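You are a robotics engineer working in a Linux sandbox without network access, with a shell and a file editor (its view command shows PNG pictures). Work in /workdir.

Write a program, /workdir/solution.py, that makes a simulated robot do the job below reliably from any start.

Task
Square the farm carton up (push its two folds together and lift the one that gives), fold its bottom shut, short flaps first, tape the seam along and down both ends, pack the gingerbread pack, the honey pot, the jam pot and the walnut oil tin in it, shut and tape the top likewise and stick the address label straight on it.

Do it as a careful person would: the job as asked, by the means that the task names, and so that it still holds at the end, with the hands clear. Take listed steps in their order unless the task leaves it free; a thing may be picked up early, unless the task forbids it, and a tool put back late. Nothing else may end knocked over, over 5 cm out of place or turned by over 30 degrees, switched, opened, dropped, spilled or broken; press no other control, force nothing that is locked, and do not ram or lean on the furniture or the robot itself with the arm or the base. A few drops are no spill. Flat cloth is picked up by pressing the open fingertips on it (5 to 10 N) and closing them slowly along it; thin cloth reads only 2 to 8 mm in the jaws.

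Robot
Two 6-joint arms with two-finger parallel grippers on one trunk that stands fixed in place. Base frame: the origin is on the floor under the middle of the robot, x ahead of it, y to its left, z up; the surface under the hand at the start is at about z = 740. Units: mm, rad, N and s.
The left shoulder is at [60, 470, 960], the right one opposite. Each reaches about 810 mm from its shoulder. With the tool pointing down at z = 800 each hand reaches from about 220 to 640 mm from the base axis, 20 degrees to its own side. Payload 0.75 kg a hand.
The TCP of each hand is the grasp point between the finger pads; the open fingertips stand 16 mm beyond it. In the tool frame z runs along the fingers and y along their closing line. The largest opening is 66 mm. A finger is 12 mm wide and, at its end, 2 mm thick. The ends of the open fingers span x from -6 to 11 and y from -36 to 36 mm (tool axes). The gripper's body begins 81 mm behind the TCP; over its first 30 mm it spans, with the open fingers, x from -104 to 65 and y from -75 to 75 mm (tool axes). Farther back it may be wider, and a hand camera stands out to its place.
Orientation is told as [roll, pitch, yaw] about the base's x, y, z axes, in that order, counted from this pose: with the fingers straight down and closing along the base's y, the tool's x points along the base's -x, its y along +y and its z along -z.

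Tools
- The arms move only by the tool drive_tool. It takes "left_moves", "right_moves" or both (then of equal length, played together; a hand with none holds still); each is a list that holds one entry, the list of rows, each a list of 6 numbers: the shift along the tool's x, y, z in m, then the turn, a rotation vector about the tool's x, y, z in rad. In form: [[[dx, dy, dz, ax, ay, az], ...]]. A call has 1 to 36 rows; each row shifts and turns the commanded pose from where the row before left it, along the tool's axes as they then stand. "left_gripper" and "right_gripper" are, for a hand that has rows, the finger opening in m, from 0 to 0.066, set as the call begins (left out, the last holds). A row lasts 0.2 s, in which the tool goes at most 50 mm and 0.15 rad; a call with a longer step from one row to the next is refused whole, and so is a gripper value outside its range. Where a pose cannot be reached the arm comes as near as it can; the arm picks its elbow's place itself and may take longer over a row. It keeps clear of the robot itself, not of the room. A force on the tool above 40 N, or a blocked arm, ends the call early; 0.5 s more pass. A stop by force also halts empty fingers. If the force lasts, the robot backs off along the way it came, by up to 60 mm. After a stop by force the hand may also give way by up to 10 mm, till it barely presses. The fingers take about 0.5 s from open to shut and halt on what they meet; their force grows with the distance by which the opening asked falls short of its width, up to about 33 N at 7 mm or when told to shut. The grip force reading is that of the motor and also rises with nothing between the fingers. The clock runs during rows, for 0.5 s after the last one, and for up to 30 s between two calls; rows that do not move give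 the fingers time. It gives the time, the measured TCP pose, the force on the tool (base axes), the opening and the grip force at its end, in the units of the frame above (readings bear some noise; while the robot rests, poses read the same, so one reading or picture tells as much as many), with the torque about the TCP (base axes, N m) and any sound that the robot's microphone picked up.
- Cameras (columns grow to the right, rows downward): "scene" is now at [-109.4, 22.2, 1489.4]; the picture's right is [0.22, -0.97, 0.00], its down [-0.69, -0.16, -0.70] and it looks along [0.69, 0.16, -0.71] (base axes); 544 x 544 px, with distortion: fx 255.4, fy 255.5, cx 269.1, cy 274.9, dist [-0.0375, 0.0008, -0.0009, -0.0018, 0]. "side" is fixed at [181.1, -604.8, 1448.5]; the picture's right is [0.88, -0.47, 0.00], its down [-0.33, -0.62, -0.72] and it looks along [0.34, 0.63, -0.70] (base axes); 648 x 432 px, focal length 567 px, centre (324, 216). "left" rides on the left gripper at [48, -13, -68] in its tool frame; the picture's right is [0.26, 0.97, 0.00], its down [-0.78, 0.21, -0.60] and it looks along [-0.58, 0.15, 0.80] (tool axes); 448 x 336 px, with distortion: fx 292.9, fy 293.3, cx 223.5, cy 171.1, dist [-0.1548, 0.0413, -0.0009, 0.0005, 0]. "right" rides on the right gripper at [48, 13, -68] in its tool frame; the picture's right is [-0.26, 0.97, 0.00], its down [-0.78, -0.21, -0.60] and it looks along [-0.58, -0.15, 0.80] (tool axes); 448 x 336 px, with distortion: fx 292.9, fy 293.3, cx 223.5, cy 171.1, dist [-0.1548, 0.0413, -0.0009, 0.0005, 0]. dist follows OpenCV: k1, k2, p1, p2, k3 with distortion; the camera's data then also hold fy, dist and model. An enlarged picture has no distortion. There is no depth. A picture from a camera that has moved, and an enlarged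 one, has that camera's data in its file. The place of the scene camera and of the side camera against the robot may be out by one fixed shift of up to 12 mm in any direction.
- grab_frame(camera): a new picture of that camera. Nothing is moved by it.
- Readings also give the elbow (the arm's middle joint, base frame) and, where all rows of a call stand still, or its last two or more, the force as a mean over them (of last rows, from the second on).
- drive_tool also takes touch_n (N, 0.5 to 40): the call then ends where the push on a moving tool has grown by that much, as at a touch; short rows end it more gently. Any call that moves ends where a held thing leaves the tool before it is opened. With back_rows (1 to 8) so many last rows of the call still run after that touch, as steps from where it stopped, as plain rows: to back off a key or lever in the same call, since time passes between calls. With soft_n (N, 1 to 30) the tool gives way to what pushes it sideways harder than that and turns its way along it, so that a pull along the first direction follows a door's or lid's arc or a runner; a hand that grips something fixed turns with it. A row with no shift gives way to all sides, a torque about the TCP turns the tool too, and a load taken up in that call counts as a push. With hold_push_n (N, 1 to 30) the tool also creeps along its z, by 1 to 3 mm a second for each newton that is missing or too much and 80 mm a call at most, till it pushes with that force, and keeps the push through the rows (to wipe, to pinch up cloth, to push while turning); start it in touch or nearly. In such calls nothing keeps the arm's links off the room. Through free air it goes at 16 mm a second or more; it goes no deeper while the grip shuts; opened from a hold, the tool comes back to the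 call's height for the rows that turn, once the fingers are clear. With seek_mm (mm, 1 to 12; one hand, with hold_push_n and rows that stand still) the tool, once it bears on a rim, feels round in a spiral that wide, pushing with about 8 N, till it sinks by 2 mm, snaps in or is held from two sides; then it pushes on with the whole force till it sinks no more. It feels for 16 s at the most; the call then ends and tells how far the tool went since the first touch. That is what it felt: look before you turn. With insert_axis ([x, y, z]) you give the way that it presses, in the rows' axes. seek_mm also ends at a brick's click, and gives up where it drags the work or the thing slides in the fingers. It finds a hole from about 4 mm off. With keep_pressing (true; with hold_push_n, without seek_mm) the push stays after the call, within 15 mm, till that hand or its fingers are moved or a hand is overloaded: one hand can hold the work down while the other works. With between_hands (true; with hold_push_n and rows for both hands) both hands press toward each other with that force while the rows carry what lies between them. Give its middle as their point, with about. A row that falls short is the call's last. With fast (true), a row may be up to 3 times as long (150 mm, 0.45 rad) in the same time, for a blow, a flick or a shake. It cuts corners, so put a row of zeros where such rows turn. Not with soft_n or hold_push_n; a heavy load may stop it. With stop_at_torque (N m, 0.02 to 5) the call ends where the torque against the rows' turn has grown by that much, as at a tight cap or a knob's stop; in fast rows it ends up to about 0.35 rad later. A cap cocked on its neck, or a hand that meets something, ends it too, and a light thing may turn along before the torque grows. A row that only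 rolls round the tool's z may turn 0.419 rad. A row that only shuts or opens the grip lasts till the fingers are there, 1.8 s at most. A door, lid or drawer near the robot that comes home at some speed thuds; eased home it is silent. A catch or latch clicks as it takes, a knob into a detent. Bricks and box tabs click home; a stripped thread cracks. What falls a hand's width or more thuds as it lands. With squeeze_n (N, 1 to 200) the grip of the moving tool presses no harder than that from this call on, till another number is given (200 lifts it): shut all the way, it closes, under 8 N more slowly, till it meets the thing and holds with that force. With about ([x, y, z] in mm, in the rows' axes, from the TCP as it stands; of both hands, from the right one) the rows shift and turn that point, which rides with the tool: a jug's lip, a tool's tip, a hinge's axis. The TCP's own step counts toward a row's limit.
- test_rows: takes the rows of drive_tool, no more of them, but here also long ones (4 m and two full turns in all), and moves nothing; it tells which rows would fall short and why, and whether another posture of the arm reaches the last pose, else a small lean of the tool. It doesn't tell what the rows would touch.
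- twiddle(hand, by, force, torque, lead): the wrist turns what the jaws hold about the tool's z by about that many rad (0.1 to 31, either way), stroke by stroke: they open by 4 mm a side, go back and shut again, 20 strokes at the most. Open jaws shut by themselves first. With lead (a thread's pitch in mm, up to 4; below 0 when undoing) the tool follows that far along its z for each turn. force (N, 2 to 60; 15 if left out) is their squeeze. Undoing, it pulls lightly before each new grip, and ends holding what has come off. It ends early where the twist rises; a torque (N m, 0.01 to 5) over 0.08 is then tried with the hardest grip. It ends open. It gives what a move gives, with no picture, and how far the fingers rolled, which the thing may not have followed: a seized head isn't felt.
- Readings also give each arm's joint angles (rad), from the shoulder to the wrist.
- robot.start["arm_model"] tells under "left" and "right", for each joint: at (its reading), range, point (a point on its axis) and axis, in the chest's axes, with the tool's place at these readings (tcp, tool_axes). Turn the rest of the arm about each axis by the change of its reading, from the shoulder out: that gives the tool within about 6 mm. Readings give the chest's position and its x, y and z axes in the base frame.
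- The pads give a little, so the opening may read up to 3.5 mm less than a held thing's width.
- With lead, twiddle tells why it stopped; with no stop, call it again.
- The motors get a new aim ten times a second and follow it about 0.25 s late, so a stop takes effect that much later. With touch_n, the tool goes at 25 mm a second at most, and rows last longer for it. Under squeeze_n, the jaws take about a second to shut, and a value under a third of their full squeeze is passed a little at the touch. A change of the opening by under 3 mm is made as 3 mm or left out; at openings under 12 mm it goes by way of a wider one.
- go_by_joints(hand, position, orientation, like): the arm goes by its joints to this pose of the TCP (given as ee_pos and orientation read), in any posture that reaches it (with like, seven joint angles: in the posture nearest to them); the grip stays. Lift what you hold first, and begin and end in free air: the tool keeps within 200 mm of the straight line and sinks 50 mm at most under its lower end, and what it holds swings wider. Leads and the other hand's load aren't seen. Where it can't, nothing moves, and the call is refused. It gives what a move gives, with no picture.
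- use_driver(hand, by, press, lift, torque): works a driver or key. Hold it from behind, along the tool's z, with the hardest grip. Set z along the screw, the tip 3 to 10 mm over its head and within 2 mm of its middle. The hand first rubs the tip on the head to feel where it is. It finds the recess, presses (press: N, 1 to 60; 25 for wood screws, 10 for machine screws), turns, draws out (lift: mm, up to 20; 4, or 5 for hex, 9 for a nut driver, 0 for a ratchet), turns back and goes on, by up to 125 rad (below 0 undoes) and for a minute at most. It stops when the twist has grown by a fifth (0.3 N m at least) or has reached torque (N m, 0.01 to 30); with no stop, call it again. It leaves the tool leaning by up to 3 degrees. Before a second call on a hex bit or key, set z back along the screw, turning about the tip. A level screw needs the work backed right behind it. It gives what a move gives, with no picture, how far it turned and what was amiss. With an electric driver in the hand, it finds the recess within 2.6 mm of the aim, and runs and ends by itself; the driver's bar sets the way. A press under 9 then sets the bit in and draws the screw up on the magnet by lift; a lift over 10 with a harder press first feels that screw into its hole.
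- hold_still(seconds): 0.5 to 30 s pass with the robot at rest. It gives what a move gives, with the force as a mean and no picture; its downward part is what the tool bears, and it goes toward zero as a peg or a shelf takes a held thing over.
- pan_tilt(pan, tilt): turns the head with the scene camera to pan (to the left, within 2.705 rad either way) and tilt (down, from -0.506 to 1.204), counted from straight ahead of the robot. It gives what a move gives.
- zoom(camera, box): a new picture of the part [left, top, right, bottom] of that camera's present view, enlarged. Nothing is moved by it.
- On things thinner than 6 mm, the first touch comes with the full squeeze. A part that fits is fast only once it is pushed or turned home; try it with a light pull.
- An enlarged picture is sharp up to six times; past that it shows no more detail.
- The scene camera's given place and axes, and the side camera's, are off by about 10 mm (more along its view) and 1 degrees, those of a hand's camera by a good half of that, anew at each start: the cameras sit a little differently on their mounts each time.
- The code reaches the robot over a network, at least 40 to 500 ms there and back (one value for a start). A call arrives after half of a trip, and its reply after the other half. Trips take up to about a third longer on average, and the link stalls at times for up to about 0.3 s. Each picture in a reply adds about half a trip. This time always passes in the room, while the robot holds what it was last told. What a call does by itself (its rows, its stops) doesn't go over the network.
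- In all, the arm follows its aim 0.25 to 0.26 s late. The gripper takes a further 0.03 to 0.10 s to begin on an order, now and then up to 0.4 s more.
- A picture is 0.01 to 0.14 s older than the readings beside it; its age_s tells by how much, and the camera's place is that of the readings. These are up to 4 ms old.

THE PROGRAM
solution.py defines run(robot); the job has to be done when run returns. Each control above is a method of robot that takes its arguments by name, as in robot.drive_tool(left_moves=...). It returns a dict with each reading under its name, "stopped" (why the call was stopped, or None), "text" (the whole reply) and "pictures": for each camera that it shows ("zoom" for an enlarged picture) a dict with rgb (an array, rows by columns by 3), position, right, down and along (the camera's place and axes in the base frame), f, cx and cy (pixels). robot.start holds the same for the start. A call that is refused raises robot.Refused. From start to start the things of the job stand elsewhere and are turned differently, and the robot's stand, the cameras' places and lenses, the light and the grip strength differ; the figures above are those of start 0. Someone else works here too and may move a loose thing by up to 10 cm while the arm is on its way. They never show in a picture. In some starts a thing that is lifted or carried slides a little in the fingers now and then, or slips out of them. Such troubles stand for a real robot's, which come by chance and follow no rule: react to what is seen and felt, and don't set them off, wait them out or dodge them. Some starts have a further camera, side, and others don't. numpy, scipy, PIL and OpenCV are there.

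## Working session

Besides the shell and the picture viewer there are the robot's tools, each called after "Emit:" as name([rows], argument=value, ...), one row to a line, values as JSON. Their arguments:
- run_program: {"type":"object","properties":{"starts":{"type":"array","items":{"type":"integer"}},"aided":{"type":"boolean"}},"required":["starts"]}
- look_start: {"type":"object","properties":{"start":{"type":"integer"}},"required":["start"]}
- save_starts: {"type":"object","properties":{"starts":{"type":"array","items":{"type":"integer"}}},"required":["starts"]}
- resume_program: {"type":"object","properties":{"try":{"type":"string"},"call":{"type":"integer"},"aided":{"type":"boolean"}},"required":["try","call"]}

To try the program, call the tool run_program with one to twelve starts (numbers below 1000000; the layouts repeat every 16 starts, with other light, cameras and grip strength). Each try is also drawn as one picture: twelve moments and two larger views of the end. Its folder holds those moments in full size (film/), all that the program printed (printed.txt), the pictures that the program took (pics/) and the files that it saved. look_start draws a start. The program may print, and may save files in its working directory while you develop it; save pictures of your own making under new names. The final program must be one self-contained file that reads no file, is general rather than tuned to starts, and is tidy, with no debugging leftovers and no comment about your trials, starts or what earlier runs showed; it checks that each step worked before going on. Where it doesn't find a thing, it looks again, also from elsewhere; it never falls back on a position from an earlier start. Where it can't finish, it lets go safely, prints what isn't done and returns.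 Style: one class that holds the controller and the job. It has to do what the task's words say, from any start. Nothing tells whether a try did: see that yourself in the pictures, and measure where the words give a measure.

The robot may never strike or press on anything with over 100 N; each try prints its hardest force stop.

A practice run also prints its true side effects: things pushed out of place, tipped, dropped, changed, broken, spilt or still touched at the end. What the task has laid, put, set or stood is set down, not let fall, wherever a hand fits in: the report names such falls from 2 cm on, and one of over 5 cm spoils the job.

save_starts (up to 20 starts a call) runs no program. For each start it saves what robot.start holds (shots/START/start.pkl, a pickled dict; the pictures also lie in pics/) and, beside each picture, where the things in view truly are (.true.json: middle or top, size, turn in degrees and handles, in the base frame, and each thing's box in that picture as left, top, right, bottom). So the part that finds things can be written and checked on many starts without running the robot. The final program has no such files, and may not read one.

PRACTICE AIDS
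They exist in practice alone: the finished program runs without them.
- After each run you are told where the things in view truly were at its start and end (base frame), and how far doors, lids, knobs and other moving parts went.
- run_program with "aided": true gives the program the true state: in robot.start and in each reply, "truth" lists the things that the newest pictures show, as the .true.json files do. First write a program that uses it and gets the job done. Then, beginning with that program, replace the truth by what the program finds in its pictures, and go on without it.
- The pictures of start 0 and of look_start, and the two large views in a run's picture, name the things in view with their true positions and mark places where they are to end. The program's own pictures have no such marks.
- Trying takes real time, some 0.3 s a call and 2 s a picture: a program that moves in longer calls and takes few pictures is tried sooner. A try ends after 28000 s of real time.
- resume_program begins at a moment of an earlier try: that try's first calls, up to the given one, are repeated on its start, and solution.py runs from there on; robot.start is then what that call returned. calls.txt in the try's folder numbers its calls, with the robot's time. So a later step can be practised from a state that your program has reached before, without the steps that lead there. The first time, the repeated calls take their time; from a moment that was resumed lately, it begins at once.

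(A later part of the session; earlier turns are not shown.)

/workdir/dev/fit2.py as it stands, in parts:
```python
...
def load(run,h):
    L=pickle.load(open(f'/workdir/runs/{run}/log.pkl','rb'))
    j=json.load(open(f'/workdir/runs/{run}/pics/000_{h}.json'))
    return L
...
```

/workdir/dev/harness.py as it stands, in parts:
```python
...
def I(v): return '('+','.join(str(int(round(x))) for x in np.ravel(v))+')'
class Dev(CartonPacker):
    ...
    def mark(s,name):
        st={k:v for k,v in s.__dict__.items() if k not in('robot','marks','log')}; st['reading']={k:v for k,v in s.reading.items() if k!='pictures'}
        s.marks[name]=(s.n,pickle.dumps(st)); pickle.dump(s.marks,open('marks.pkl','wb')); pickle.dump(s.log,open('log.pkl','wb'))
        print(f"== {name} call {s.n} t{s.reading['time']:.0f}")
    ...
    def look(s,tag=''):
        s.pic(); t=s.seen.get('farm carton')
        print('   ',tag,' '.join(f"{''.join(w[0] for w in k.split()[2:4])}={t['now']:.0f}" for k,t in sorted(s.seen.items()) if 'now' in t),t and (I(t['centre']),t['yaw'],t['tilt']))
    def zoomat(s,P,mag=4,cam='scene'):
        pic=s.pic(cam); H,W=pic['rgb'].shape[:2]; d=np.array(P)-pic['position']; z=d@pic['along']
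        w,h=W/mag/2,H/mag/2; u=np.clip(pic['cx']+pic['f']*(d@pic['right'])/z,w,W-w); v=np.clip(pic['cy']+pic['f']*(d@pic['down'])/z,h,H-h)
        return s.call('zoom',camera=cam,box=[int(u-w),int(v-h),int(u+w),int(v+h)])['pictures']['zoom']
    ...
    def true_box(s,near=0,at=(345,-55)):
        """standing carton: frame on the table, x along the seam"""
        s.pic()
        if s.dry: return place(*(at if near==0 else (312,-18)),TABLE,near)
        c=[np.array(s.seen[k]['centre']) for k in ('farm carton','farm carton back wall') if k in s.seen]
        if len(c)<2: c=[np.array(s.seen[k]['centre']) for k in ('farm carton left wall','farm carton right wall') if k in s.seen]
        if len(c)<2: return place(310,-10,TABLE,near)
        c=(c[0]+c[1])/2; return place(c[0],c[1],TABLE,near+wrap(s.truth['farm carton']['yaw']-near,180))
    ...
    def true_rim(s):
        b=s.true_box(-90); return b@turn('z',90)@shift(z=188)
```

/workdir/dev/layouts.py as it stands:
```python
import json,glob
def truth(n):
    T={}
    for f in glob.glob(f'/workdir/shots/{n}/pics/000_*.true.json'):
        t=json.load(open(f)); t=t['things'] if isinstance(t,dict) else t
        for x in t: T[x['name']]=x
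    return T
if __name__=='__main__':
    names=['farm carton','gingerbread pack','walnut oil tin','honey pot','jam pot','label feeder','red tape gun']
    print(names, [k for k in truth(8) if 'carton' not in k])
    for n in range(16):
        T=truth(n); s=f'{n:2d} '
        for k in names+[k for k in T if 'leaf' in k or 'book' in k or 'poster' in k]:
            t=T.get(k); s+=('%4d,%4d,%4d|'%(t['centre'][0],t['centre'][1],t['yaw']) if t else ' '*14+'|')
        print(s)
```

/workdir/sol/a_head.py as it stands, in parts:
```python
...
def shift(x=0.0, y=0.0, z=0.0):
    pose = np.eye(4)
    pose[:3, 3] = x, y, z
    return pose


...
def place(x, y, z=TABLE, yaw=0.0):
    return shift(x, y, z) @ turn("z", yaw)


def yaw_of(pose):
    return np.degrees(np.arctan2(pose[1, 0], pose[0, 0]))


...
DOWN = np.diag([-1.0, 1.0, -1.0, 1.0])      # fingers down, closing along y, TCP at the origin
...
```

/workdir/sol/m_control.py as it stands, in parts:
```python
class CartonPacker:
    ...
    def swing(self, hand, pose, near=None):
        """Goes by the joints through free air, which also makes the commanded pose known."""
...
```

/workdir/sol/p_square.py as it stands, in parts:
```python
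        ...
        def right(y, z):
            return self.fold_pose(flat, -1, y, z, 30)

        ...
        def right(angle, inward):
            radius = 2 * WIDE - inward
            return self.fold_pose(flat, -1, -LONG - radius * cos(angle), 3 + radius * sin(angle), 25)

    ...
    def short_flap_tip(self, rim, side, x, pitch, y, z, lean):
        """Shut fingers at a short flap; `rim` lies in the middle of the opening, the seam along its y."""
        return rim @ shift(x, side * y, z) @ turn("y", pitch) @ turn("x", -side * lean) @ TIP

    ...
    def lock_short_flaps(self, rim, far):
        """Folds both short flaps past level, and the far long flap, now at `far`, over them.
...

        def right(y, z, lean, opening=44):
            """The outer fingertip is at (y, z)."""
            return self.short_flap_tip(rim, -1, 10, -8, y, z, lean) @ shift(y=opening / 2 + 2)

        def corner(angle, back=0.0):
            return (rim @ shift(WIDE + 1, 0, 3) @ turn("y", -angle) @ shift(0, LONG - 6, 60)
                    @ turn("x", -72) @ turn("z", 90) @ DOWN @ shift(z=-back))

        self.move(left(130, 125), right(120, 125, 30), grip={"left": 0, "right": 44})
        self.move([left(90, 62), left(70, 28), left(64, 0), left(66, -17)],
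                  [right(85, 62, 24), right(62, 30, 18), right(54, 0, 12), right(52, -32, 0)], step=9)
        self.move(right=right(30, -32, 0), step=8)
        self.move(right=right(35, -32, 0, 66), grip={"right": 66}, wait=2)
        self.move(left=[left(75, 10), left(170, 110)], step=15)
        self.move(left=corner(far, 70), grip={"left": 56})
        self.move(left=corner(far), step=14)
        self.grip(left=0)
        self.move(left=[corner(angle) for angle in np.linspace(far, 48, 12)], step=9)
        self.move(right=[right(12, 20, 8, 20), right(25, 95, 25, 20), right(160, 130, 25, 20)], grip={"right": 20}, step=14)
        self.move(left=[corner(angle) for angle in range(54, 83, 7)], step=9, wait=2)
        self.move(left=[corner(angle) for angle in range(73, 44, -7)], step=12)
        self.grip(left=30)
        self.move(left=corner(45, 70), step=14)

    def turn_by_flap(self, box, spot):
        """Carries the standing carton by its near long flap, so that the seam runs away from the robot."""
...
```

```bash
cd /workdir; cat dev/dry2.py; cat dev/lib.py | head -220; cat runs/045_start12/printed.txt; ls runs/045_start12 runs/045_start12/pics
```

```text
import sys,re,pickle,os,io,contextlib,runpy,glob,json,traceback
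import numpy as np
src=open('/workdir/solution.py').read(); G=runpy.run_path('/workdir/solution.py')
st=pickle.load(open('/workdir/shots/%s/start.pkl'%(sys.argv[1] if len(sys.argv)>1 else 12),'rb'))
st['truth']=[x for f in glob.glob('/workdir/shots/%s/pics/*.true.json'%(sys.argv[1] if len(sys.argv)>1 else 12)) for x in json.load(open(f))['things']]
class Fake:
    start=st
    class Refused(Exception): pass
    def __getattr__(s,name):
        def f(**k):
            r={'stopped':None,'text':'','dry':1}
            if 'camera' in k: r['pictures']={k['camera']:st['pictures'][k['camera']],'zoom':st['pictures'][k['camera']]}
            return r
        return f
os.chdir('/workdir/tmp'); out=io.StringIO()
try:
    with contextlib.redirect_stdout(out): G['run'](Fake())
    print('dry ok')
except Exception as e:
    tb=traceback.extract_tb(e.__traceback__); print('DRY FAIL',repr(e),[f'{t.name}:{t.line[:70]}' for t in tb[1:4]])
m=re.search(r"Dev\(robot,'(\w+)','(\w+)'\)",src)
if m: print('resume',m[1],pickle.load(open(f'/workdir/runs/{m[1]}/marks.pkl','rb'))[m[2]][0])
import numpy as np, cv2, json, pickle, os, re
from scipy.spatial.transform import Rotation as Rot
np.set_printoptions(precision=3,suppress=True,linewidth=200)
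R0=np.diag([-1.,1.,-1.])
A=np.array
def unit(v):
    v=np.asarray(v,float); return v/np.linalg.norm(v)
def rot(axis,deg): return Rot.from_rotvec(unit(axis)*np.radians(deg)).as_matrix()
def rz(d): return rot([0,0,1],d)
def from_rpy(o): return Rot.from_euler('xyz',o).as_matrix()@R0
def to_rpy(R): return Rot.from_matrix(R@R0).as_euler('xyz')
def frame(z,y=None,x=None):
    z=unit(z)
    if y is not None:
        y=np.asarray(y,float); y=unit(y-z*(y@z)); x=np.cross(y,z)
    else:
        x=np.asarray(x,float); x=unit(x-z*(x@z)); y=np.cross(z,x)
    return np.column_stack([x,y,z])
def down(yaw=0): return rz(yaw)@R0
def rv(R): return Rot.from_matrix(R).as_rotvec()
SIDE={'left':1,'right':-1}
UP,FORE,HAND,BEND=305.9,300.,199.8,0.196
LO=A([-3.054,-1.815,0.035,-3.054,-1.8326,-3.054]); HI=A([3.054,1.2217,3.1067,3.054,2.199,3.054])
def _r(ax,a):
    c,s=np.cos(a),np.sin(a)
    return A([[c,0,s],[0,1,0],[-s,0,c]]) if ax=='y' else A([[c,-s,0],[s,c,0],[0,0,1]])
def fk(h,q):
    m=-SIDE[h]; S=A([60,470*SIDE[h],960.])
    R=_r('z',m*q[0]); E=S+R@_r('y',q[1]+BEND)@A([0,0,UP])
    R=R@_r('y',q[1]+q[2]); W=E+R[:,2]*FORE
    R=R@_r('z',m*q[3])@_r('y',q[4])@_r('z',m*q[5])
    return W+R[:,2]*HAND,R,E,W
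def ik(h,p,R):
    """all in-range solutions, elbow up"""
    m=-SIDE[h]; d=np.asarray(p,float)-R[:,2]*HAND-A([60,470*SIDE[h],960.])
    L=np.linalg.norm(d); c=(L*L-UP*UP-FORE*FORE)/(2*UP*FORE)
    if abs(c)>1: return []
    b=np.arccos(c); a=np.arctan2(np.hypot(d[0],d[1]),d[2])-np.arctan2(FORE*np.sin(b),UP+FORE*np.cos(b))
    w=np.arctan2(d[1],d[0]); q2=a-BEND; q3=b+BEND
    M=(_r('z',w)@_r('y',q2+q3)).T@R; out=[]
    for s in (1,-1):
        q5=s*np.arccos(np.clip(M[2,2],-1,1)); q4=np.arctan2(s*M[1,2],s*M[0,2]); q6=np.arctan2(s*M[2,1],-s*M[2,0])
        q=A([m*w,q2,q3,m*q4,q5,m*q6])
        if np.all(q>=LO) and np.all(q<=HI): out.append(q)
    return out
def project(pic,P):
    P=np.atleast_2d(np.asarray(P,float)); d=P-A(pic['position'])
    c=np.stack([d@A(pic['right']),d@A(pic['down']),d@A(pic['along'])],1)
    K=A([[pic['f'],0,pic['cx']],[0,pic.get('fy',pic['f']),pic['cy']],[0,0,1.]])
    return cv2.projectPoints(c,np.zeros(3),np.zeros(3),K,A(pic.get('dist',np.zeros(5)),float))[0][:,0]
def rays(pic,uv):
    K=A([[pic['f'],0,pic['cx']],[0,pic.get('fy',pic['f']),pic['cy']],[0,0,1.]])
    n=cv2.undistortPoints(np.asarray(uv,float).reshape(-1,1,2),K,A(pic.get('dist',np.zeros(5)),float))[:,0]
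    return n[:,:1]*A(pic['right'])+n[:,1:]*A(pic['down'])+A(pic['along'])
def onz(pic,uv,z):
    r=rays(pic,uv); p=A(pic['position']); return p+r*((z-p[2])/r[:,2:3])
def I(v): return '('+','.join(str(int(round(x))) for x in v)+')'
tip=lambda p,R:(A(p,float)-R[:,2]*16,R)
class Dev:
    def __init__(s,robot,src=None,call=0):
        s.robot=robot; s.r={k:v for k,v in robot.start.items() if k!='pictures'}; s.truth={}; s.seen={}; s.n=0; s.log=[]
        if src:
            s.log=[l for l in pickle.load(open(f'/workdir/runs/{src}/log.pkl','rb')) if l[0]<=call]
            s.n=call; assert s.log[-1][0]==call; s.r=dict(s.log[-1][1]); s.cmd=dict(s.log[-1][2])
        else: s.cmd={h:s.pose(h) for h in SIDE}
        s.take(robot.start,count=False)
    def take(s,r,count=True):
        if count: s.n+=1
        s.r={k:v for k,v in s.r.items() if 'reach' not in k}; s.r.update({k:v for k,v in r.items() if k!='pictures'})
        t=r.get('truth')
        if t:
            t=t['things'] if isinstance(t,dict) and 'things' in t else t
            if isinstance(t,dict): t=[x for v in t.values() for x in (v['things'] if isinstance(v,dict) else v)]
            s.seen={x['name']:x for x in t}; s.truth.update(s.seen)
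        return r
    def pose(s,h): return A(s.r[h+'_ee_pos'],float),from_rpy(s.r[h+'_orientation'])
    def q(s,h): return np.delete(A(s.r[h+'_joint angles']),2)
    def force(s,h): return A(s.r[h+'_wrist_force'])
    def rows(s,h,path,n):
        p,R=s.cmd[h]; out=[]
        for (p1,R1),k in zip(path,n):
            w=rv(R.T@R1); pa,Ra=p,R
            for i in range(1,k+1):
                pn=pa+(p1-pa)*i/k; Rn=Ra@Rot.from_rotvec(w*i/k).as_matrix()
                out.append([*(R.T@(pn-p)/1000),*rv(R.T@Rn)]); p,R=pn,Rn
        return [[float(x) for x in r] for r in out]
    def move(s,left=None,right=None,step=40,turn=0.13,grip=None,still=0,quiet=False,**kw):
        paths={}
        for h,x in (('left',left),('right',right)):
            if x is None: continue
            if not isinstance(x,list): x=[x]
            P=[];R=s.cmd[h][1]
            for w in x:
                if isinstance(w,tuple): p,R=w
                else: p=w
                P.append((A(p,float),R))
            paths[h]=P
        m=max(len(P) for P in paths.values())
        for P in paths.values(): P+= [P[-1]]*(m-len(P))
        n=[1]*m
        for h,P in paths.items():
            p,R=s.cmd[h]
            for i,(p1,R1) in enumerate(P):
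                n[i]=max(n[i],int(np.ceil(np.linalg.norm(p1-p)/step-1e-6)),int(np.ceil(np.linalg.norm(rv(R.T@R1))/turn-1e-6))); p,R=p1,R1
        rows={h:s.rows(h,P,n)+[[0.]*6]*still for h,P in paths.items()}
        N=sum(n)+still
        for a in range(0,N,36):
            args={h+'_moves':[r[a:a+36]] for h,r in rows.items()}
            for h,g in (grip or {}).items(): args[h+'_gripper']=g/1000
            r=s.take(s.robot.drive_tool(**args,**kw))
            extra=[l for l in r['text'].split('\n') if not l.startswith(('time','left','right','chest','head','stops so far'))]
            if extra and not r['stopped']: print('   TEXT',extra)
            short=[(k,v) for k,v in r.items() if 'out of reach' in k]
            if short: s.save(); raise RuntimeError(str(short))
            if r['stopped']: break
        for h,P in paths.items():
            if r['stopped'] and 'now the measured' in r['stopped']: s.cmd[h]=s.pose(h)
            elif r['stopped']:
                m=re.search(r'row (\d+)',r['stopped']); k=a+(int(m[1]) if m else len(rows[h][a:a+36])); p,R=s.cmd[h]; tr=[(p,R)]
                for w in rows[h][:k]:
                    p=p+R@A(w[:3])*1000; R=R@Rot.from_rotvec(w[3:]).as_matrix(); tr.append((p,R))
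                e=tr[-1][0]-tr[-2][0]
                if np.linalg.norm(e)>1e-6: e=unit(e); p=p+e*((s.pose(h)[0]-p)@e)
                s.cmd[h]=(p,R)
            else: s.cmd[h]=P[-1]
            if not quiet: s.show(h)
        s.save()
        if r['stopped']: print('   STOPPED',r['stopped'][:150])
        return r
    def show(s,h,goal=None):
        p,R=s.pose(h); g=goal or s.cmd[h]
        print(f"#{s.n} t{s.r['time']:.0f} {h[0]} p{I(p)} e{I(p-g[0])} er{I(np.degrees(rv(R@g[1].T)))} F{I(s.force(h))} w{s.r[h+'_width']}"+(f" q{np.round(s.q(h),1).tolist()}" if getattr(s,'verbose',0) else ''))
    def joints(s,h,p,R,like=None):
        kw={} if like is None else {'like':[float(x) for x in np.insert(like,2,0)]}
        r=s.take(s.robot.go_by_joints(hand=h,position=[float(x) for x in p],orientation=[float(x) for x in to_rpy(R)],**kw))
        s.cmd[h]=(A(p,float),R); s.show(h); s.save()
        if r['stopped']: print('   STOPPED',r['stopped']); s.cmd[h]=s.pose(h)
    def grip(s,h,w,**kw): return s.move(**{h:s.cmd[h]},grip={h:w},**kw)
    def pic(s,cam):
        r=s.take(s.robot.grab_frame(camera=cam)); s.save(); return r['pictures'][cam]
    def zoom(s,cam,box):
        r=s.take(s.robot.zoom(camera=cam,box=[int(b) for b in box])); s.save(); return r['pictures']['zoom']
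    def save(s):
        s.log.append((s.n,{k:v for k,v in s.r.items() if k not in('text',)},dict(s.cmd)))  # truth.pkl: kept in s.r['truth']
        pickle.dump(s.log,open('log.pkl','wb'))
    def head(s,pan,tilt):
        s.take(s.robot.pan_tilt(pan=pan,tilt=tilt)); s.save()
    def gun(s):
        t=s.seen.get('red tape gun'); print('    gun',t and (t['centre'],t['yaw'],t['tilt'],t['foot_top_z'],t.get('handles')),[(k,v) for k,v in s.seen.items() if 'tape' in k and 'gun' not in k])
    def angles(s):
        t=s.seen.get('farm carton')
        print('   ',' '.join(f"{''.join(w[0] for w in k.split()[2:4])}={t['now']}" for k,t in sorted(s.seen.items()) if 'now' in t),t and (t.get('centre'),t.get('yaw'),t.get('tilt')))
    def zoomat(s,cam,P,mag=5):
        pic=s.pics[cam] if cam in getattr(s,'pics',{}) and cam in('side',) else None
        if pic is None: pic=s.pic(cam)
        H,W=pic['rgb'].shape[:2]; u,v=project(pic,P)[0]; w,h=W/mag/2,H/mag/2
        u=np.clip(u,w,W-w); v=np.clip(v,h,H-h)
        return s.zoom(cam,[u-w,v-h,u+w,v+h])
    def settle(s,h,p,R=None,n=1):
        for i in range(n):
            pm,Rm=s.pose(h); pc,Rc=s.cmd[h]
            s.move(**{h:(pc+p-pm,Rc if R is None else R@Rm.T@Rc)},still=1)
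def lookat(h,target,along,dist,xhint):
    c=A([48,13*-SIDE[h],-68.]); al=unit([-0.58,0.15*SIDE[h],0.8])
    F=frame(along,x=xhint); T=frame(al,x=[1,0,0]); R=F@T.T
    return A(target)-unit(along)*dist-R@c,R
def gunframe(al,yaw=0):
    a=np.radians(al); u=A([np.cos(a),0,-np.sin(a)]); v=A([np.sin(a),0,np.cos(a)])
    return rz(yaw)@np.column_stack([u,v,np.cross(u,v)])
def guntool(roller,G,gam=39,gu=-55):
    g=np.radians(gam); u,v,w=G.T
    R=frame(np.sin(g)*u-np.cos(g)*w,y=v)
    return A(roller)+G@A([gu-141,33,0]),R
def palm(h,beta,phi,C=np.eye(3)):
    """tool pressing on a side wall, beta down from the y axis, swung phi about it"""
    s=SIDE[h]; b=np.radians(beta)
    return C@rot([0,1,0],-phi)@frame([0,-s*np.cos(b),-np.sin(b)],x=[0,0,-1])
def boxframe(d):
    """bottom-up carton: centre of the closed face, rotation"""
    s=d.seen; a,b=A(s['farm carton']['centre']),A(s['farm carton back wall']['centre'])
    c=(a+b)/2; return A([c[0],c[1],928.]),rz(s['farm carton']['yaw']+90)
def rollertruth(d):
    """roller centre and alpha from the truth, gun upright and travelling along -x"""
    t=d.seen.get('red tape gun')
    if not t: return None
    c=A(t['centre']); h=A(t['handles'][0])-c
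    al=np.degrees(np.arctan2(h[2],-h[0])+np.arctan2(17,93)); G=gunframe(al)
    p=c+G@A([141,-50,0]); p[1]=c[1]-h[1]*141/93
    print('    roller',I(p),'al',round(al),'side',h[1]); return p
(348,-6,928) 0.0
     bb=3 bt=1 bw=92 fb=-1 ft=1 lb=116 lw=88 rb=103 rw=88 ('(262,-9,876)', -90.0, 90)
     bb=44 bt=1 bw=92 fb=-1 ft=1 lb=118 lw=88 rb=103 rw=88 ('(258,-8,877)', -90.0, 88)
  #70 STOPPED stopped in row 7 (right hand): the force on the tool passed its limit at 40 N (the readings are from after the
#70 l p(391,100,978) e(0,0,0) r(0,0,0) F(0,-1,1) w3.2
#70 r p(343,-6,930) e(0,0,0) r(0,0,0) F(-8,-13,-5) w19.5
     bb=42 bt=1 bw=92 fb=-1 ft=1 lb=85 lw=88 rb=88 rw=88 ('(257,-13,876)', -88.0, 88)
runs/045_start12:
calls.txt
film
film.png
marks.pkl
pics
printed.txt
solution.py

runs/045_start12/pics:
079_scene.json
079_scene.png
080_scene.json
080_scene.png
091_scene.json
091_scene.png
093_scene.json
093_scene.png
095_scene.json
095_scene.png
```

View /workdir/runs/045_start12/film.png

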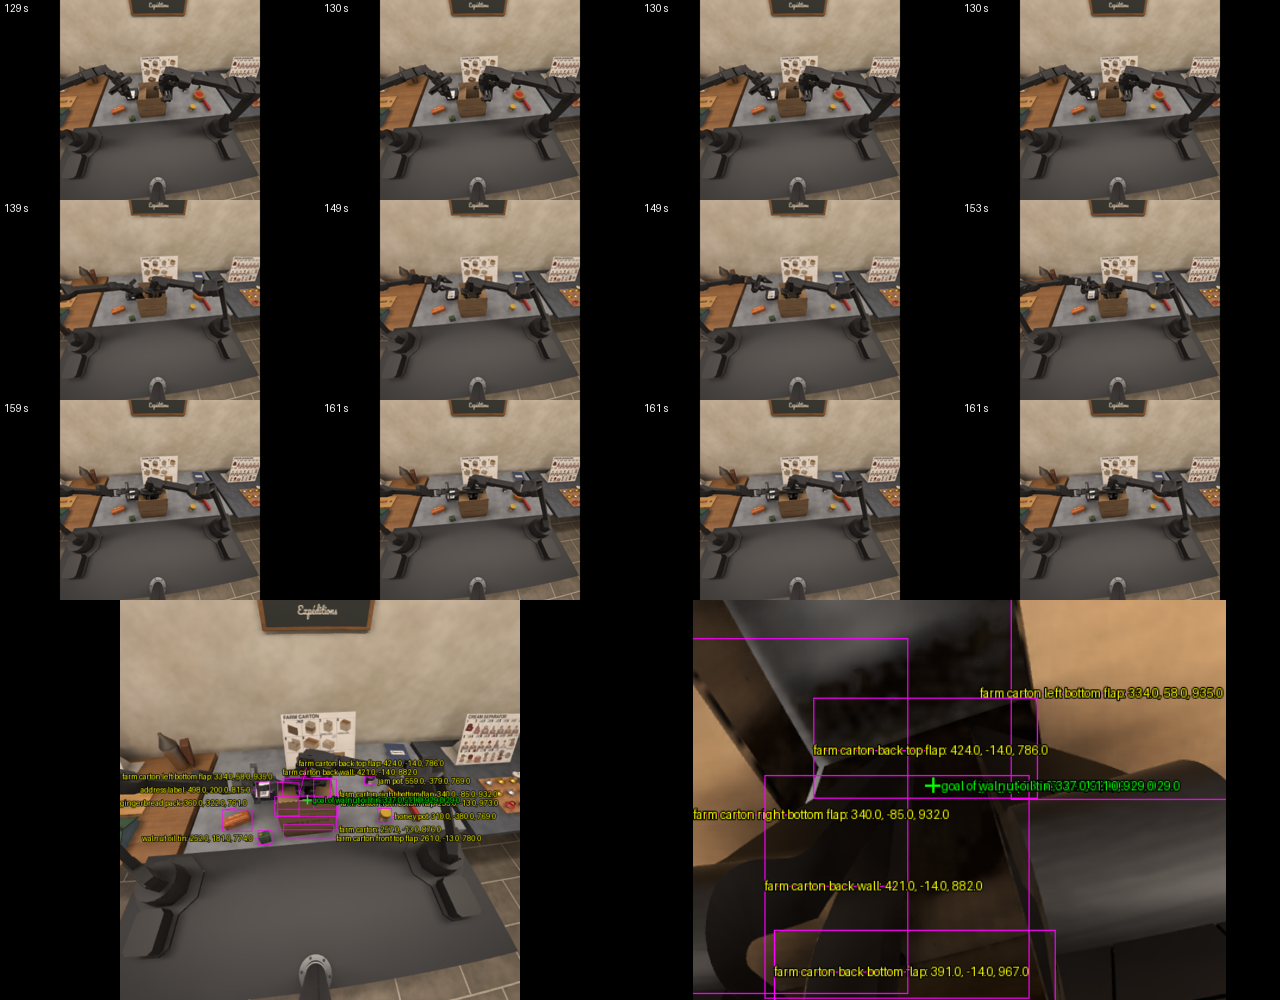

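```bash
cd /workdir; python3 - <<'E'
import json
t=json.load(open('shots/12/pics/000_scene.true.json'))
for x in t['things']: print(x)
print([k for k in t])
E
ls shots/12 shots/12/pics; cat runs/045_start12/calls.txt | tail -16 | cut -c1-200
```

```text
{'name': 'farm carton', 'centre': [400.0, -40.0, 742.0], 'size': [220.0, 111.0, 4.0], 'yaw': -90.0, 'tilt': 0, 'foot_top_z': [740.0, 743.0]}
{'name': 'gingerbread pack', 'centre': [360.0, 322.0, 761.0], 'size': [120.0, 48.0, 42.0], 'yaw': -69.0, 'tilt': 0, 'foot_top_z': [740.0, 782.0], 'box': [152, 253, 191, 280]}
{'name': 'farm carton inside', 'top': [350.0, -40.0, 823.0], 'size': [208.0, 148.0], 'yaw': -90.0}
{'name': 'honey pot', 'centre': [310.0, -380.0, 769.0], 'size': [52.0, 52.0, 58.0], 'yaw': -90.0, 'tilt': 0, 'foot_top_z': [740.0, 798.0], 'box': [362, 262, 382, 282]}
{'name': 'jam pot', 'centre': [384.0, -382.0, 769.0], 'size': [52.0, 52.0, 58.0], 'yaw': -62.0, 'tilt': 0, 'foot_top_z': [740.0, 798.0], 'box': [358, 245, 377, 265]}
{'name': 'walnut oil tin', 'centre': [252.0, 181.0, 774.0], 'size': [48.0, 30.0, 69.0], 'yaw': 102.0, 'tilt': 0, 'foot_top_z': [740.0, 809.0], 'box': [199, 281, 217, 299]}
{'name': 'address label', 'centre': [498.0, 200.0, 815.0], 'size': [64.0, 100.0, 0.0], 'yaw': -90.0, 'tilt': 0, 'foot_top_z': [814.0, 816.0], 'box': [197, 216, 218, 236]}
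{'name': 'label feeder', 'centre': [531.0, 200.0, 777.0], 'size': [120.0, 118.0, 75.0], 'yaw': -90.0, 'tilt': 0, 'foot_top_z': [740.0, 815.0], 'box': [190, 208, 228, 242]}
{'name': 'farm carton left wall', 'centre': [400.0, -10.0, 748.0], 'moves': 'turns', 'axis': [-1.0, 0.0, 0.0], 'pivot': [400.0, -90.0, 749.0], 'now': 2.0, 'shut_open': [90.0, 0.0], 'box': [243, 245, 288, 270]}
{'name': 'farm carton left bottom flap', 'centre': [308.0, -10.0, 748.0], 'handles': [[275.0, -36.0, 749.0]], 'moves': 'turns', 'axis': [0.0, -1.0, 0.03], 'pivot': [348.0, -10.0, 748.0], 'now': 0.0, 'shut_open': [90.0, 0.0], 'box': [244, 267, 289, 290]}
{'name': 'farm carton left top flap', 'centre': [492.0, -10.0, 748.0], 'handles': [[525.0, -10.0, 748.0]], 'moves': 'turns', 'axis': [0.0, 1.0, -0.03], 'pivot': [452.0, -10.0, 748.0], 'now': 0.0, 'shut_open': [90.0, 0.0], 'box': [245, 229, 285, 247]}
{'name': 'farm carton front bottom flap', 'centre': [304.0, -40.0, 742.0], 'handles': [[271.0, -4.0, 742.0]], 'moves': 'turns', 'axis': [0.0, 1.0, 0.0], 'pivot': [344.0, -40.0, 742.0], 'now': 0.0, 'shut_open': [90.0, 0.0], 'box': [244, 270, 306, 291]}
{'name': 'farm carton front top flap', 'centre': [496.0, -40.0, 742.0], 'handles': [[529.0, -40.0, 742.0]], 'moves': 'turns', 'axis': [0.0, -1.0, 0.0], 'pivot': [456.0, -40.0, 742.0], 'now': 0.0, 'shut_open': [90.0, 0.0]}
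{'name': 'farm carton back bottom flap', 'centre': [304.0, -200.0, 751.0], 'handles': [[271.0, -236.0, 751.0]], 'moves': 'turns', 'axis': [0.0, -1.0, 0.0], 'pivot': [344.0, -200.0, 751.0], 'now': 0.0, 'shut_open': [90.0, 0.0], 'box': [289, 267, 352, 289]}
{'name': 'farm carton back wall', 'centre': [400.0, -200.0, 751.0], 'moves': 'turns', 'axis': [-1.0, 0.0, 0.0], 'pivot': [400.0, -310.0, 749.0], 'now': 178.0, 'shut_open': [90.0, 0.0], 'box': [286, 243, 349, 269]}
{'name': 'farm carton back top flap', 'centre': [496.0, -200.0, 751.0], 'handles': [[529.0, -200.0, 751.0]], 'moves': 'turns', 'axis': [0.0, 1.0, 0.0], 'pivot': [456.0, -200.0, 751.0], 'now': 0.0, 'shut_open': [90.0, 0.0], 'box': [285, 227, 342, 244]}
['time_s', 'things']
shots/12:
pics
start.pkl

shots/12/pics:
000_left.json
000_left.png
000_left.true.json
000_right.json
000_right.png
000_right.true.json
000_scene.json
000_scene.png
000_scene.true.json
000_side.json
000_side.png
000_side.true.json
56 129.4 s drive_tool
57 129.6 s grab_frame
58 129.8 s grab_frame
59 133.9 s drive_tool
60 139.2 s drive_tool
61 140.7 s drive_tool
62 142.0 s drive_tool
63 145.1 s drive_tool
64 149.3 s drive_tool
65 151.0 s drive_tool
66 152.9 s drive_tool
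67 153.1 s grab_frame
68 158.5 s drive_tool
69 158.7 s grab_frame
70 160.7 s drive_tool
71 160.8 s grab_frame
```

```bash
cd /workdir; python3 - <<'E'
s=open('sol/p_square.py').read()
s=s.replace('''        def right(y, z, lean, opening=44):
            """The outer fingertip is at (y, z)."""
            return self.short_flap_tip(rim, -1, 10, -8, y, z, lean) @ shift(y=opening / 2 + 2)
''','''        def right(y, z, lean, opening=44, x=10):
            """The outer fingertip is at (y, z)."""
            return self.short_flap_tip(rim, -1, x, -8, y, z, lean) @ shift(y=opening / 2 + 2)
''')
s=s.replace('''        self.move(right=right(30, -32, 0), step=8)
        self.move(right=right(35, -32, 0, 66), grip={"right": 66}, wait=2)''','''        self.move(right=right(30, -32, 0, x=-4), step=8)
        self.move(right=right(35, -32, 0, 66, -4), grip={"right": 66}, wait=2)''')
s=s.replace('''        self.move(right=[right(12, 20, 8, 20), right(25, 95, 25, 20), right(160, 130, 25, 20)], grip={"right": 20}, step=14)''','''        self.move(right=right(2, -28, 0, 0, -10), grip={"right": 0}, wait=1)
        self.move(right=[right(2, 20, 8, 0, -12), right(15, 95, 25, 0, -8), right(160, 130, 25, 0)], step=14)''')
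open('sol/p_square.py','w').write(s)
E
dev/b 12 <<'E'
def run(robot):
    d=Dev(robot,'043_start12','crease2'); d.verbose=1
    rim=d.true_rim(); print(I(rim[:3,3]),yaw_of(rim))
    if d.dry: rim=place(347,-2,928,0)
    mv=d.move; k0=d.n
    def move(*a,**k):
        r=mv(*a,**k)
        if d.n>k0+8: d.look()
        return r
    d.move=move
    d.lock_short_flaps(rim,0); del d.move; d.zoomat(rim[:3,3],3); d.mark('locked')
    d.swing('left',place(300,260,1100)@DOWN)
    d.turn_by_flap(d.true_box(-90),place(345,-55)); d.look(); d.zoomat(rim[:3,3],3); d.mark('turned')
E
```

```text
dry ok
resume 043_start12 57
```

Emit:
resume_program(try="043_start12", call=57, aided=true)

```text
start 12: the program ran to its end; ended at 198 s after 36 calls; force stops 0; side effects: none; picture: runs/046_start12/film.png
truly, at the start (base frame, mm): farm carton middle [400.0, -40.0, 742.0], turned -90.0 degrees; gingerbread pack middle [360.0, 322.0, 761.0], turned -69.0 degrees; farm carton inside top [350.0, -40.0, 823.0], turned -90.0 degrees; honey pot middle [310.0, -380.0, 769.0], turned -90.0 degrees; jam pot middle [384.0, -382.0, 769.0], turned -62.0 degrees; walnut oil tin middle [252.0, 181.0, 774.0], turned 102.0 degrees; address label middle [498.0, 200.0, 815.0], turned -90.0 degrees; label feeder middle [531.0, 200.0, 777.0], turned -90.0 degrees; farm carton left wall middle [400.0, -10.0, 748.0], turned to 2.0 degrees (shut 90.0, open 0.0); farm carton left bottom flap middle [308.0, -10.0, 748.0], turned to 0.0 degrees (shut 90.0, open 0.0); farm carton left top flap middle [492.0, -10.0, 748.0], turned to 0.0 degrees (shut 90.0, open 0.0); farm carton front bottom flap middle [304.0, -40.0, 742.0], turned to 0.0 degrees (shut 90.0, open 0.0); farm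 carton front top flap middle [496.0, -40.0, 742.0], turned to 0.0 degrees (shut 90.0, open 0.0); farm carton back bottom flap middle [304.0, -200.0, 751.0], turned to 0.0 degrees (shut 90.0, open 0.0); farm carton back wall middle [400.0, -200.0, 751.0], turned to 178.0 degrees (shut 90.0, open 0.0); farm carton back top flap middle [496.0, -200.0, 751.0], turned to 0.0 degrees (shut 90.0, open 0.0)
truly, at the end (base frame, mm): farm carton middle [344.0, -139.0, 876.0], turned -4.0 degrees; gingerbread pack middle [360.0, 322.0, 761.0], turned -69.0 degrees; farm carton inside top [349.0, -58.0, 926.0], turned -4.0 degrees; honey pot middle [310.0, -380.0, 769.0], turned -90.0 degrees; jam pot middle [559.0, -379.0, 769.0], turned -63.0 degrees; walnut oil tin middle [252.0, 181.0, 774.0], turned 102.0 degrees; address label middle [498.0, 200.0, 815.0], turned -90.0 degrees; farm carton front bottom flap middle [344.0, -139.0, 973.0], turned to 0.8 degrees (shut 90.0, open 0.0); farm carton left bottom flap middle [280.0, -54.0, 933.0], turned to 83.9 degrees (shut 90.0, open 0.0); farm carton back bottom flap middle [358.0, -2.0, 964.0], turned to 38.8 degrees (shut 90.0, open 0.0); farm carton right bottom flap middle [423.0, -61.0, 930.0], turned to 88.2 degrees (shut 90.0, open 0.0); farm carton right wall middle [463.0, -65.0, 876.0], turned to 88.2 degrees (shut 90.0, open 0.0); farm carton left wall middle [240.0, -50.0, 876.0], turned to 88.2 degrees (shut 90.0, open 0.0); farm carton back wall middle [359.0, 24.0, 876.0], turned to 91.8 degrees (shut 90.0, open 0.0); farm carton front top flap middle [344.0, -139.0, 780.0], turned to 0.7 degrees (shut 90.0, open 0.0); farm carton right top flap middle [463.0, -65.0, 784.0], turned to -0.0 degrees (shut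 90.0, open 0.0)
truly, parts that move: farm carton left wall turns from 90 (shut) to 0 (open) degrees: 2 at the start, 2 to 88.3 on the way, 88.2 at the end; farm carton left bottom flap turns from 90 (shut) to 0 (open) degrees: 0 at the start, 0 to 117.9 on the way, 83.9 at the end; farm carton left top flap turns from 90 (shut) to 0 (open) degrees: 0 at the start, 0 to 0 on the way, 0 at the end; farm carton front bottom flap turns from 90 (shut) to 0 (open) degrees: 0 at the start, -2.2 to 0.8 on the way, 0.8 at the end; farm carton front top flap turns from 90 (shut) to 0 (open) degrees: 0 at the start, 0 to 1.9 on the way, 0.7 at the end; farm carton back bottom flap turns from 90 (shut) to 0 (open) degrees: 0 at the start, -1.5 to 77.7 on the way, 38.8 at the end; farm carton back wall turns from 90 (shut) to 0 (open) degrees: 178 at the start, 91.7 to 178 on the way, 91.8 at the end; farm carton back top flap turns from 90 (shut) to 0 (open) degrees: 0 at the start, 0 to 1.2 on the way, 0.5 at the end
(348,-6,928) 0.0
     bb=47 bt=1 bw=92 fb=-1 ft=1 lb=117 lw=88 rb=105 rw=88 ('(259,-9,876)', -89.0, 88)
     bb=47 bt=1 bw=92 fb=-1 ft=2 lb=85 lw=88 rb=88 rw=88 ('(254,-9,876)', -90.0, 88)
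     bb=46 bt=1 bw=92 fb=-1 lb=85 lt=0 lw=88 rb=88 rw=88 ('(252,-9,876)', -90.0, 88)
     bb=78 bt=1 bw=92 fb=-1 lb=89 lt=0 lw=88 rb=89 rw=88 ('(249,-7,876)', -91.0, 89)
     bb=48 bt=0 bw=92 fb=-1 lb=85 lt=0 lw=88 rb=88 rw=88 ('(251,-6,878)', -91.0, 90)
     bb=39 bt=0 bw=92 fb=-1 lb=84 lt=0 lw=88 rb=88 rw=88 ('(251,-5,876)', -91.0, 90)
     bb=39 bt=0 bw=92 fb=-1 lb=84 lt=0 lw=88 rb=88 rw=88 ('(251,-5,876)', -91.0, 90)
== locked call 82 t176
     bb=39 bw=92 fb=1 ft=1 lb=84 lw=88 rb=88 rt=-0 rw=88 ('(344,-139,876)', -4.0, 90)
== turned call 93 t197
```

```bash
cd /workdir
for r in 032 033 034 035; do echo "=== $r"; sed -n '/^def run/,$p' runs/${r}_start12/solution.py; cat runs/${r}_start12/printed.txt | cut -c1-220; done
```

```text
=== 032
def run(robot):
    d=Dev(robot,'031_start12',108)
    d.pic('scene'); o,C=boxframe(d)
    d.move(left=([300,260,1100],down(0)),right=(o+C@A([-82,0,135]),C@down(-90)),grip={'right':50},quiet=True)
    d.move(right=o+C@A([-82,0,52]),step=15,still=1,quiet=True)
    d.grip('right',0,still=3)
    o1=A([345,-50,928.]); y0=np.degrees(np.arctan2(C[1,0],C[0,0]))
    def at(k,z): 
        Q=rz(y0+(93-y0)*k); return (o+(o1-o)*k+Q@A([-82,0,z]),Q@down(-90))
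    d.move(right=[at(0,80)]+[at(k,80) for k in np.linspace(.1,1,10)]+[at(1,48)],step=14,turn=0.11,still=1); d.pic('scene'); d.angles()
    d.grip('right',50,still=2,quiet=True); d.move(right=d.cmd['right'][0]+[0,0,80],step=20,quiet=True); d.pic('scene'); d.angles()
    o,C=boxframe(d); C=rz((d.seen['farm carton']['yaw']+45)%90-45)
    def push(ph,lean,r=62,off=0):
        a=np.radians(ph)
        return {h:tip(o+C@A([-40,s*(80-r*np.sin(a)+off*np.cos(a)),4+r*np.cos(a)+off*np.sin(a)]),C@rot([1,0,0],-s*lean)@down(0)) for h,s in SIDE.items()}
    def seq(L,**k):
        W=[push(*x) for x in L]; d.move(**{h:[w[h] for w in W] for h in SIDE},**k)
    d.move(**push(0,45,125,35),grip={'left':0,'right':0},quiet=True)
    d.move(**push(0,45,62,30),step=20,quiet=True)
    seq([(0,45,62,4),(20,45,62,4),(40,45,60,4)],step=8,still=1); d.pic('scene'); d.angles()
    seq([(55,45,55,4),(70,45,52,2),(90,45,45,-10)],step=8,still=1); d.pic('scene'); d.angles(); d.zoomat('scene',o,4)
    RL=C@rot([1,0,0],-52)@down(0)
    d.move(left=[tip(o+C@A([-40,35,16]),RL),tip(o+C@A([-40,-12,16]),RL),tip(o+C@A([-40,-12,-12]),RL)],step=8,still=1); d.pic('scene'); d.angles()
    d.move(right=d.cmd['right'][0]+[0,-80,90]); d.pic('scene'); d.angles(); d.zoomat('scene',o,4); d.gun()
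#112 t175 r p(231,2,967) e(0,0,-13) er(-2,0,0) F(5,14,1) w2.4
#113 t181 r p(349,-131,982) e(-1,1,6) er(0,0,0) F(1,1,4) w2.4
    bb=-1.2 bw=92.4 fb=-2.7 ft=4.7 lb=94.5 lw=87.6 rb=94.7 rt=0.2 rw=87.6 ([344.0, -137.0, 891.0], -1.0, 94)
    bb=-1.1 bw=92.4 fb=-1.1 ft=5.0 lb=94.5 lw=87.6 rb=94.4 rt=0.2 rw=87.6 ([344.0, -143.0, 876.0], 0.0, 90)
#120 t191 l p(311,2,998) e(4,8,6) er(0,-1,0) F(-4,14,2) w0.0
#120 t191 r p(308,-122,996) e(1,-5,4) er(0,0,0) F(-4,-12,2) w0.0
    bb=34.1 bt=1.2 bw=92.4 fb=34.3 ft=5.0 lb=94.4 lw=87.6 rb=94.4 rw=87.6 ([344.0, -143.0, 876.0], 0.0, 90)
#122 t194 l p(311,-17,952) e(4,-3,19) er(-2,-1,1) F(3,-5,9) w0.0
#122 t194 r p(308,-102,948) e(1,5,15) er(2,-1,0) F(1,3,9) w0.0
    bb=89.5 bt=0.6 bw=92.4 fb=90.2 ft=5.6 lb=91.1 lw=87.6 rb=89.9 rw=87.6 ([344.0, -144.0, 876.0], 0.0, 90)
#126 t198 l p(310,-63,950) e(3,-3,24) er(-2,-1,0) F(0,2,13) w0.0
    bb=87.5 bw=92.4 fb=90.3 ft=7.0 lb=91.1 lt=0.0 lw=87.6 rb=90.4 rw=87.6 ([344.0, -146.0, 876.0], 0.0, 90)
#128 t200 r p(306,-186,1015) e(-2,1,-8) er(0,1,0) F(0,2,-5) w0.0
    bb=87.6 bw=92.4 fb=90.3 ft=7.7 lb=91.1 lt=0.0 lw=87.6 rb=90.4 rw=87.6 ([344.0, -147.0, 876.0], 0.0, 90)
    gun None []
=== 033
def run(robot):
    d=Dev(robot,'032_start12',131)
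    d.pic('scene'); d.gun()
    t=d.seen.get('red tape gun',{'yaw':5,'centre':[419,-513,769]}); print(t)
    G=rz(t['yaw']); hp=A(t['centre'])+G@A([-55,-17,-5])
    d.move(right=(hp+[0,0,200],down(t['yaw'])),grip={'right':50},quiet=True)
    d.move(right=hp,step=25,still=1); d.settle('right',hp,down(t['yaw']))
    d.grip('right',0,still=4)
    d.move(right=d.cmd['right'][0]+[0,0,280],step=20,still=2)
    d.move(right=[guntool([520,-300,960],gunframe(45)),guntool([500,-140,985],gunframe(70)),guntool([500,-65,940],gunframe(80)),guntool([500,-65,895],gunframe(84))],still=2)
    d.pic('scene'); d.gun(); d.zoomat('side',[460,-65,950],4); d.zoomat('scene',[460,-65,980],4); d.pic('right')
    gun None []
{'yaw': 5, 'centre': [419, -513, 769]}
#134 t206 r p(368,-532,767) e(2,3,3) er(1,0,0) F(2,-1,4) w49.8
#135 t207 r p(366,-533,763) e(2,4,2) er(1,0,0) F(4,0,5) w49.8
#136 t209 r p(366,-534,763) e(2,4,2) er(1,0,0) F(3,0,8) w21.7
#137 t213 r p(364,-536,1027) e(0,2,-14) er(1,2,0) F(1,0,-10) w21.7
#138 t218 r p(512,-64,1090) e(0,1,-4) er(-1,1,0) F(2,1,1) w21.7
    gun ([532.0, -73.0, 1025.0], -59.0, 87, [868.0, 1182.0], [[511.0, -67.0, 1117.0]]) []
=== 034
def run(robot):
    d=Dev(robot,'033_start12',144)
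    off=A([10,17,14.])
    def go(x,z,al,**k):
        d.move(right=guntool(A([x,-65,z])+off,gunframe(al)),**k); d.pic('scene'); rollertruth(d); d.angles()
    go(489,885,84,step=10,still=1)
    go(464,885,84,step=4,still=3); d.zoomat('side',[460,-65,930],5)
    go(464,935,84,step=8,still=1)
    go(455,945,84,step=5,still=1)
    go(400,938,84,step=8,still=1); d.zoomat('side',[440,-65,940],5); d.zoomat('scene',[440,-65,940],6)
    go(400,990,84,step=8,still=1); d.zoomat('side',[440,-65,940],5); d.zoomat('scene',[440,-65,940],6)
    print([k for k in d.seen])
#145 t221 r p(513,-49,1092) e(1,-1,-6) er(0,1,0) F(-15,-9,-10) w21.7
    roller (489,-66,884) al 88 side 6.0
    bb=87.7 bt=-1.5 bw=92.4 fb=90.3 lb=91.1 lt=0.0 lw=87.6 rb=90.4 rw=87.6 ([344.0, -147.0, 876.0], 0.0, 90)
#147 t224 r p(498,-50,1070) e(12,-2,-28) er(-2,1,0) F(19,8,-1) w21.7
    roller (474,-72,862) al 88 side 8.0
    bb=87.7 bt=-1.5 bw=92.4 fb=90.3 lb=91.1 lt=0.0 lw=87.6 rb=90.4 rw=87.6 ([344.0, -147.0, 876.0], 0.0, 90)
#151 t227 r p(489,-51,1144) e(3,-3,-3) er(-1,0,0) F(-13,-9,-10) w21.7
    roller (471,-69,936) al 86 side 6.0
    bb=87.7 bt=-1.5 bw=92.4 fb=90.3 lb=91.1 lt=0.0 lw=87.6 rb=90.4 rw=87.6 ([344.0, -147.0, 876.0], 0.0, 90)
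   TEXT ['heard: rip']
#153 t229 r p(489,-50,1144) e(12,-2,-13) er(-1,0,0) F(9,3,-1) w21.7
    roller (470,-71,936) al 86 side 7.0
    bb=87.7 bt=-1.5 bw=92.4 fb=90.3 lb=91.1 lt=0.0 lw=87.6 rb=90.4 rw=87.6 ([344.0, -147.0, 876.0], 0.0, 90)
   TEXT ['heard: rip']
#155 t232 r p(440,-52,1128) e(18,-4,-22) er(-2,-1,0) F(21,8,2) w25.2
    roller (474,-73,919) al 72 side 7.0
    bb=87.7 bt=-1.8 bw=92.4 fb=90.3 lb=91.1 lt=0.0 lw=87.6 rb=90.4 rw=87.6 ([343.0, -148.0, 876.0], 0.0, 90)
#161 t235 r p(423,-50,1198) e(1,-2,-4) er(0,1,0) F(-12,-9,-14) w21.6
    roller (398,-79,987) al 88 side 10.0
    bb=87.6 bw=92.4 fb=90.3 lb=91.1 lt=0.0 lw=87.6 rb=90.3 rw=87.6 ([343.0, -147.0, 876.0], 0.0, 90)
['farm carton', 'gingerbread pack', 'farm carton inside', 'honey pot', 'jam pot', 'walnut oil tin', 'address label', 'farm carton left bottom flap', 'farm carton front bottom flap', 'farm carton back bottom flap', 'red t
=== 035
def run(robot):
    d=Dev(robot,'034_start12',166)
    off=A([10,17,14.])
    def go(x,z,al,y=-65,**k):
        d.move(right=guntool(A([x,y,z])+off,gunframe(al)),**k); d.pic('scene'); rollertruth(d)
    go(420,1060,70,step=10,still=1); d.zoomat('scene',[440,-65,990],4); d.zoomat('side',[440,-65,990],4)
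    go(420,1060,60,y=-250,step=20,still=1); d.zoomat('scene',[440,-125,990],4); d.zoomat('side',[440,-100,990],4)
    d.move(left=d.cmd['left'][0]+[0,20,60],step=10,still=1); d.move(left=d.cmd['left'][0]+[0,120,60],step=20,still=1); d.pic('scene'); d.angles()
    d.zoomat('scene',[400,-65,935],5)
   TEXT ['heard: snap']
#167 t239 r p(405,-40,1245) e(11,8,-25) er(-2,3,0) F(14,11,7) w21.6
    roller (425,-75,1035) al 76 side 12.0
#173 t243 r p(368,-232,1250) e(8,1,-10) er(0,2,0) F(8,4,2) w21.6
    roller (422,-262,1043) al 66 side 10.0
   TEXT ['heard: rip']
#179 t247 l p(307,-42,977) e(0,-2,-9) er(1,0,0) F(4,-8,-1) w0.0
#180 t249 l p(310,78,1040) e(2,-2,-5) er(1,0,0) F(6,-8,0) w0.0
    bb=50.7 bt=2.0 bw=92.4 fb=53.3 lb=91.0 lw=87.6 rb=89.7 rw=87.6 ([331.0, -110.0, 876.0], -7.0, 90)
```

```bash
cd /workdir; ls runs/034_start12/pics runs/035_start12/pics runs/033_start12/pics| grep png; python3 dev/layouts.py | cut -c1-260
```

```text
170_zoom.png
171_scene.png
179_scene.png
180_side.png
181_zoom.png
182_scene.png
183_zoom.png
184_right.png
186_right.png
188_scene.png
190_scene.png
191_side.png
192_zoom.png
194_scene.png
196_scene.png
198_scene.png
199_side.png
200_zoom.png
201_scene.png
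202_zoom.png
204_scene.png
205_side.png
206_zoom.png
207_scene.png
208_zoom.png
211_zoom.png
213_scene.png
214_scene.png
215_zoom.png
216_side.png
217_zoom.png
219_scene.png
220_scene.png
221_zoom.png
222_side.png
223_zoom.png
226_scene.png
227_scene.png
228_zoom.png
['farm carton', 'gingerbread pack', 'walnut oil tin', 'honey pot', 'jam pot', 'label feeder', 'red tape gun'] ['gingerbread pack', 'honey pot', 'jam pot', 'walnut oil tin', 'address label', 'label feeder']
 0               | 371, 338, 119| 270, 254, -99| 317,-242, 121| 633,-263,  -9| 576, 261,-104|              |
 1  450, -90, -90| 327, 157, 119| 377, 294, -36| 379,-433,-105| 498,-404,  65| 581, 150, -90|              |
 2  449,  17, -93| 274,  55,  98| 444, 340,   4| 322,-289,-107| 443,-315,-101|              |              |
 3               | 309, 289,  -1| 292, 142, -47| 238,-318, 131| 433,-260,-171| 512, 227, -63|              |
 4  353,  99,-107| 310, 414, 126| 342, 295,  13| 361,-263,  77| 251,-282, -79| 570, 195, -72|              |
 5  435, -48, -94| 317, 349, 128| 268, 179,  74| 341,-358,  92| 490,-348,-120| 502, 265, -82|              |
 6  339,  80, -99| 251, 327, -13| 313, 449,-149| 218,-236,  55| 384,-225, -70| 415, 315, -75|              |
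 7  355,   1, -98| 386, 346,-158| 630,  96,  21| 367,-349,  76| 553,-354,-130| 503, 184, -92|              |
 8  450, -40, -90| 372, 336, 129| 431, 117, 152| 328,-372,-177| 514,-386, -32| 581, 200, -90|              |
 9  438,  39,-104| 307, 352,-106| 287, 227,  71| 291,-316,-117| 568,-313, -39| 479, 265, -76|              |
10  274, -55, -68| 279, 168, 160| 340, 261,  65| 214,-417,   2| 308,-415, -97| 572,  72, -81|              | 679,-241,-104|
11  311,  41, -99| 387, 260, 153| 571, 112, 166| 315,-330, -44| 462,-335,-163|              |              | 651,-180, -87|
12  400, -40, -90| 360, 322, -69| 252, 181, 102| 310,-380, -90| 384,-382, -62| 531, 200, -90|              |
13               | 252, 254,  -9| 340, 421, -41| 326,-258, -73| 480,-259, -63|              |              |
14  473, -89, -88| 352, 246, -10| 383,  86,  -2| 360,-451, -60| 452,-417, -36| 663, 134, -64|              |
15  333,  18, -95| 268, 350, -80| 287, 206,-134| 379,-346,-155| 284,-328,  17| 508, 212, -90|              |
```

```bash
cd /workdir; python3 tmp/mo.py tmp/m.png 2 runs/033_start12/pics/181_zoom.png runs/034_start12/pics/192_zoom.png runs/034_start12/pics/206_zoom.png runs/034_start12/pics/208_zoom.png runs/035_start12/pics/215_zoom.png runs/035_start12/pics/228_zoom.png; cat tmp/mo.py; ls start0/pics pics | head -40
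```

```text
import sys
from PIL import Image, ImageDraw
out=sys.argv[1]; n=int(sys.argv[2]); fs=sys.argv[3:]
ims=[Image.open(f).convert('RGB') for f in fs]
W=max(i.size[0] for i in ims); H=max(i.size[1] for i in ims)
M=Image.new('RGB',(W*n,H*((len(ims)+n-1)//n)))
for i,im in enumerate(ims):
    M.paste(im,((i%n)*W,(i//n)*H)); ImageDraw.Draw(M).text(((i%n)*W+3,(i//n)*H+3),fs[i].split('/')[-1],fill=(0,255,255))
if M.size[0]>1700: M=M.resize((1700,int(M.size[1]*1700/M.size[0])),Image.LANCZOS)
M.save(out)
pics:

start0/pics:
000_left.json
000_left.png
000_right.json
000_right.png
000_scene.json
000_scene.png
000_side.json
000_side.png
```

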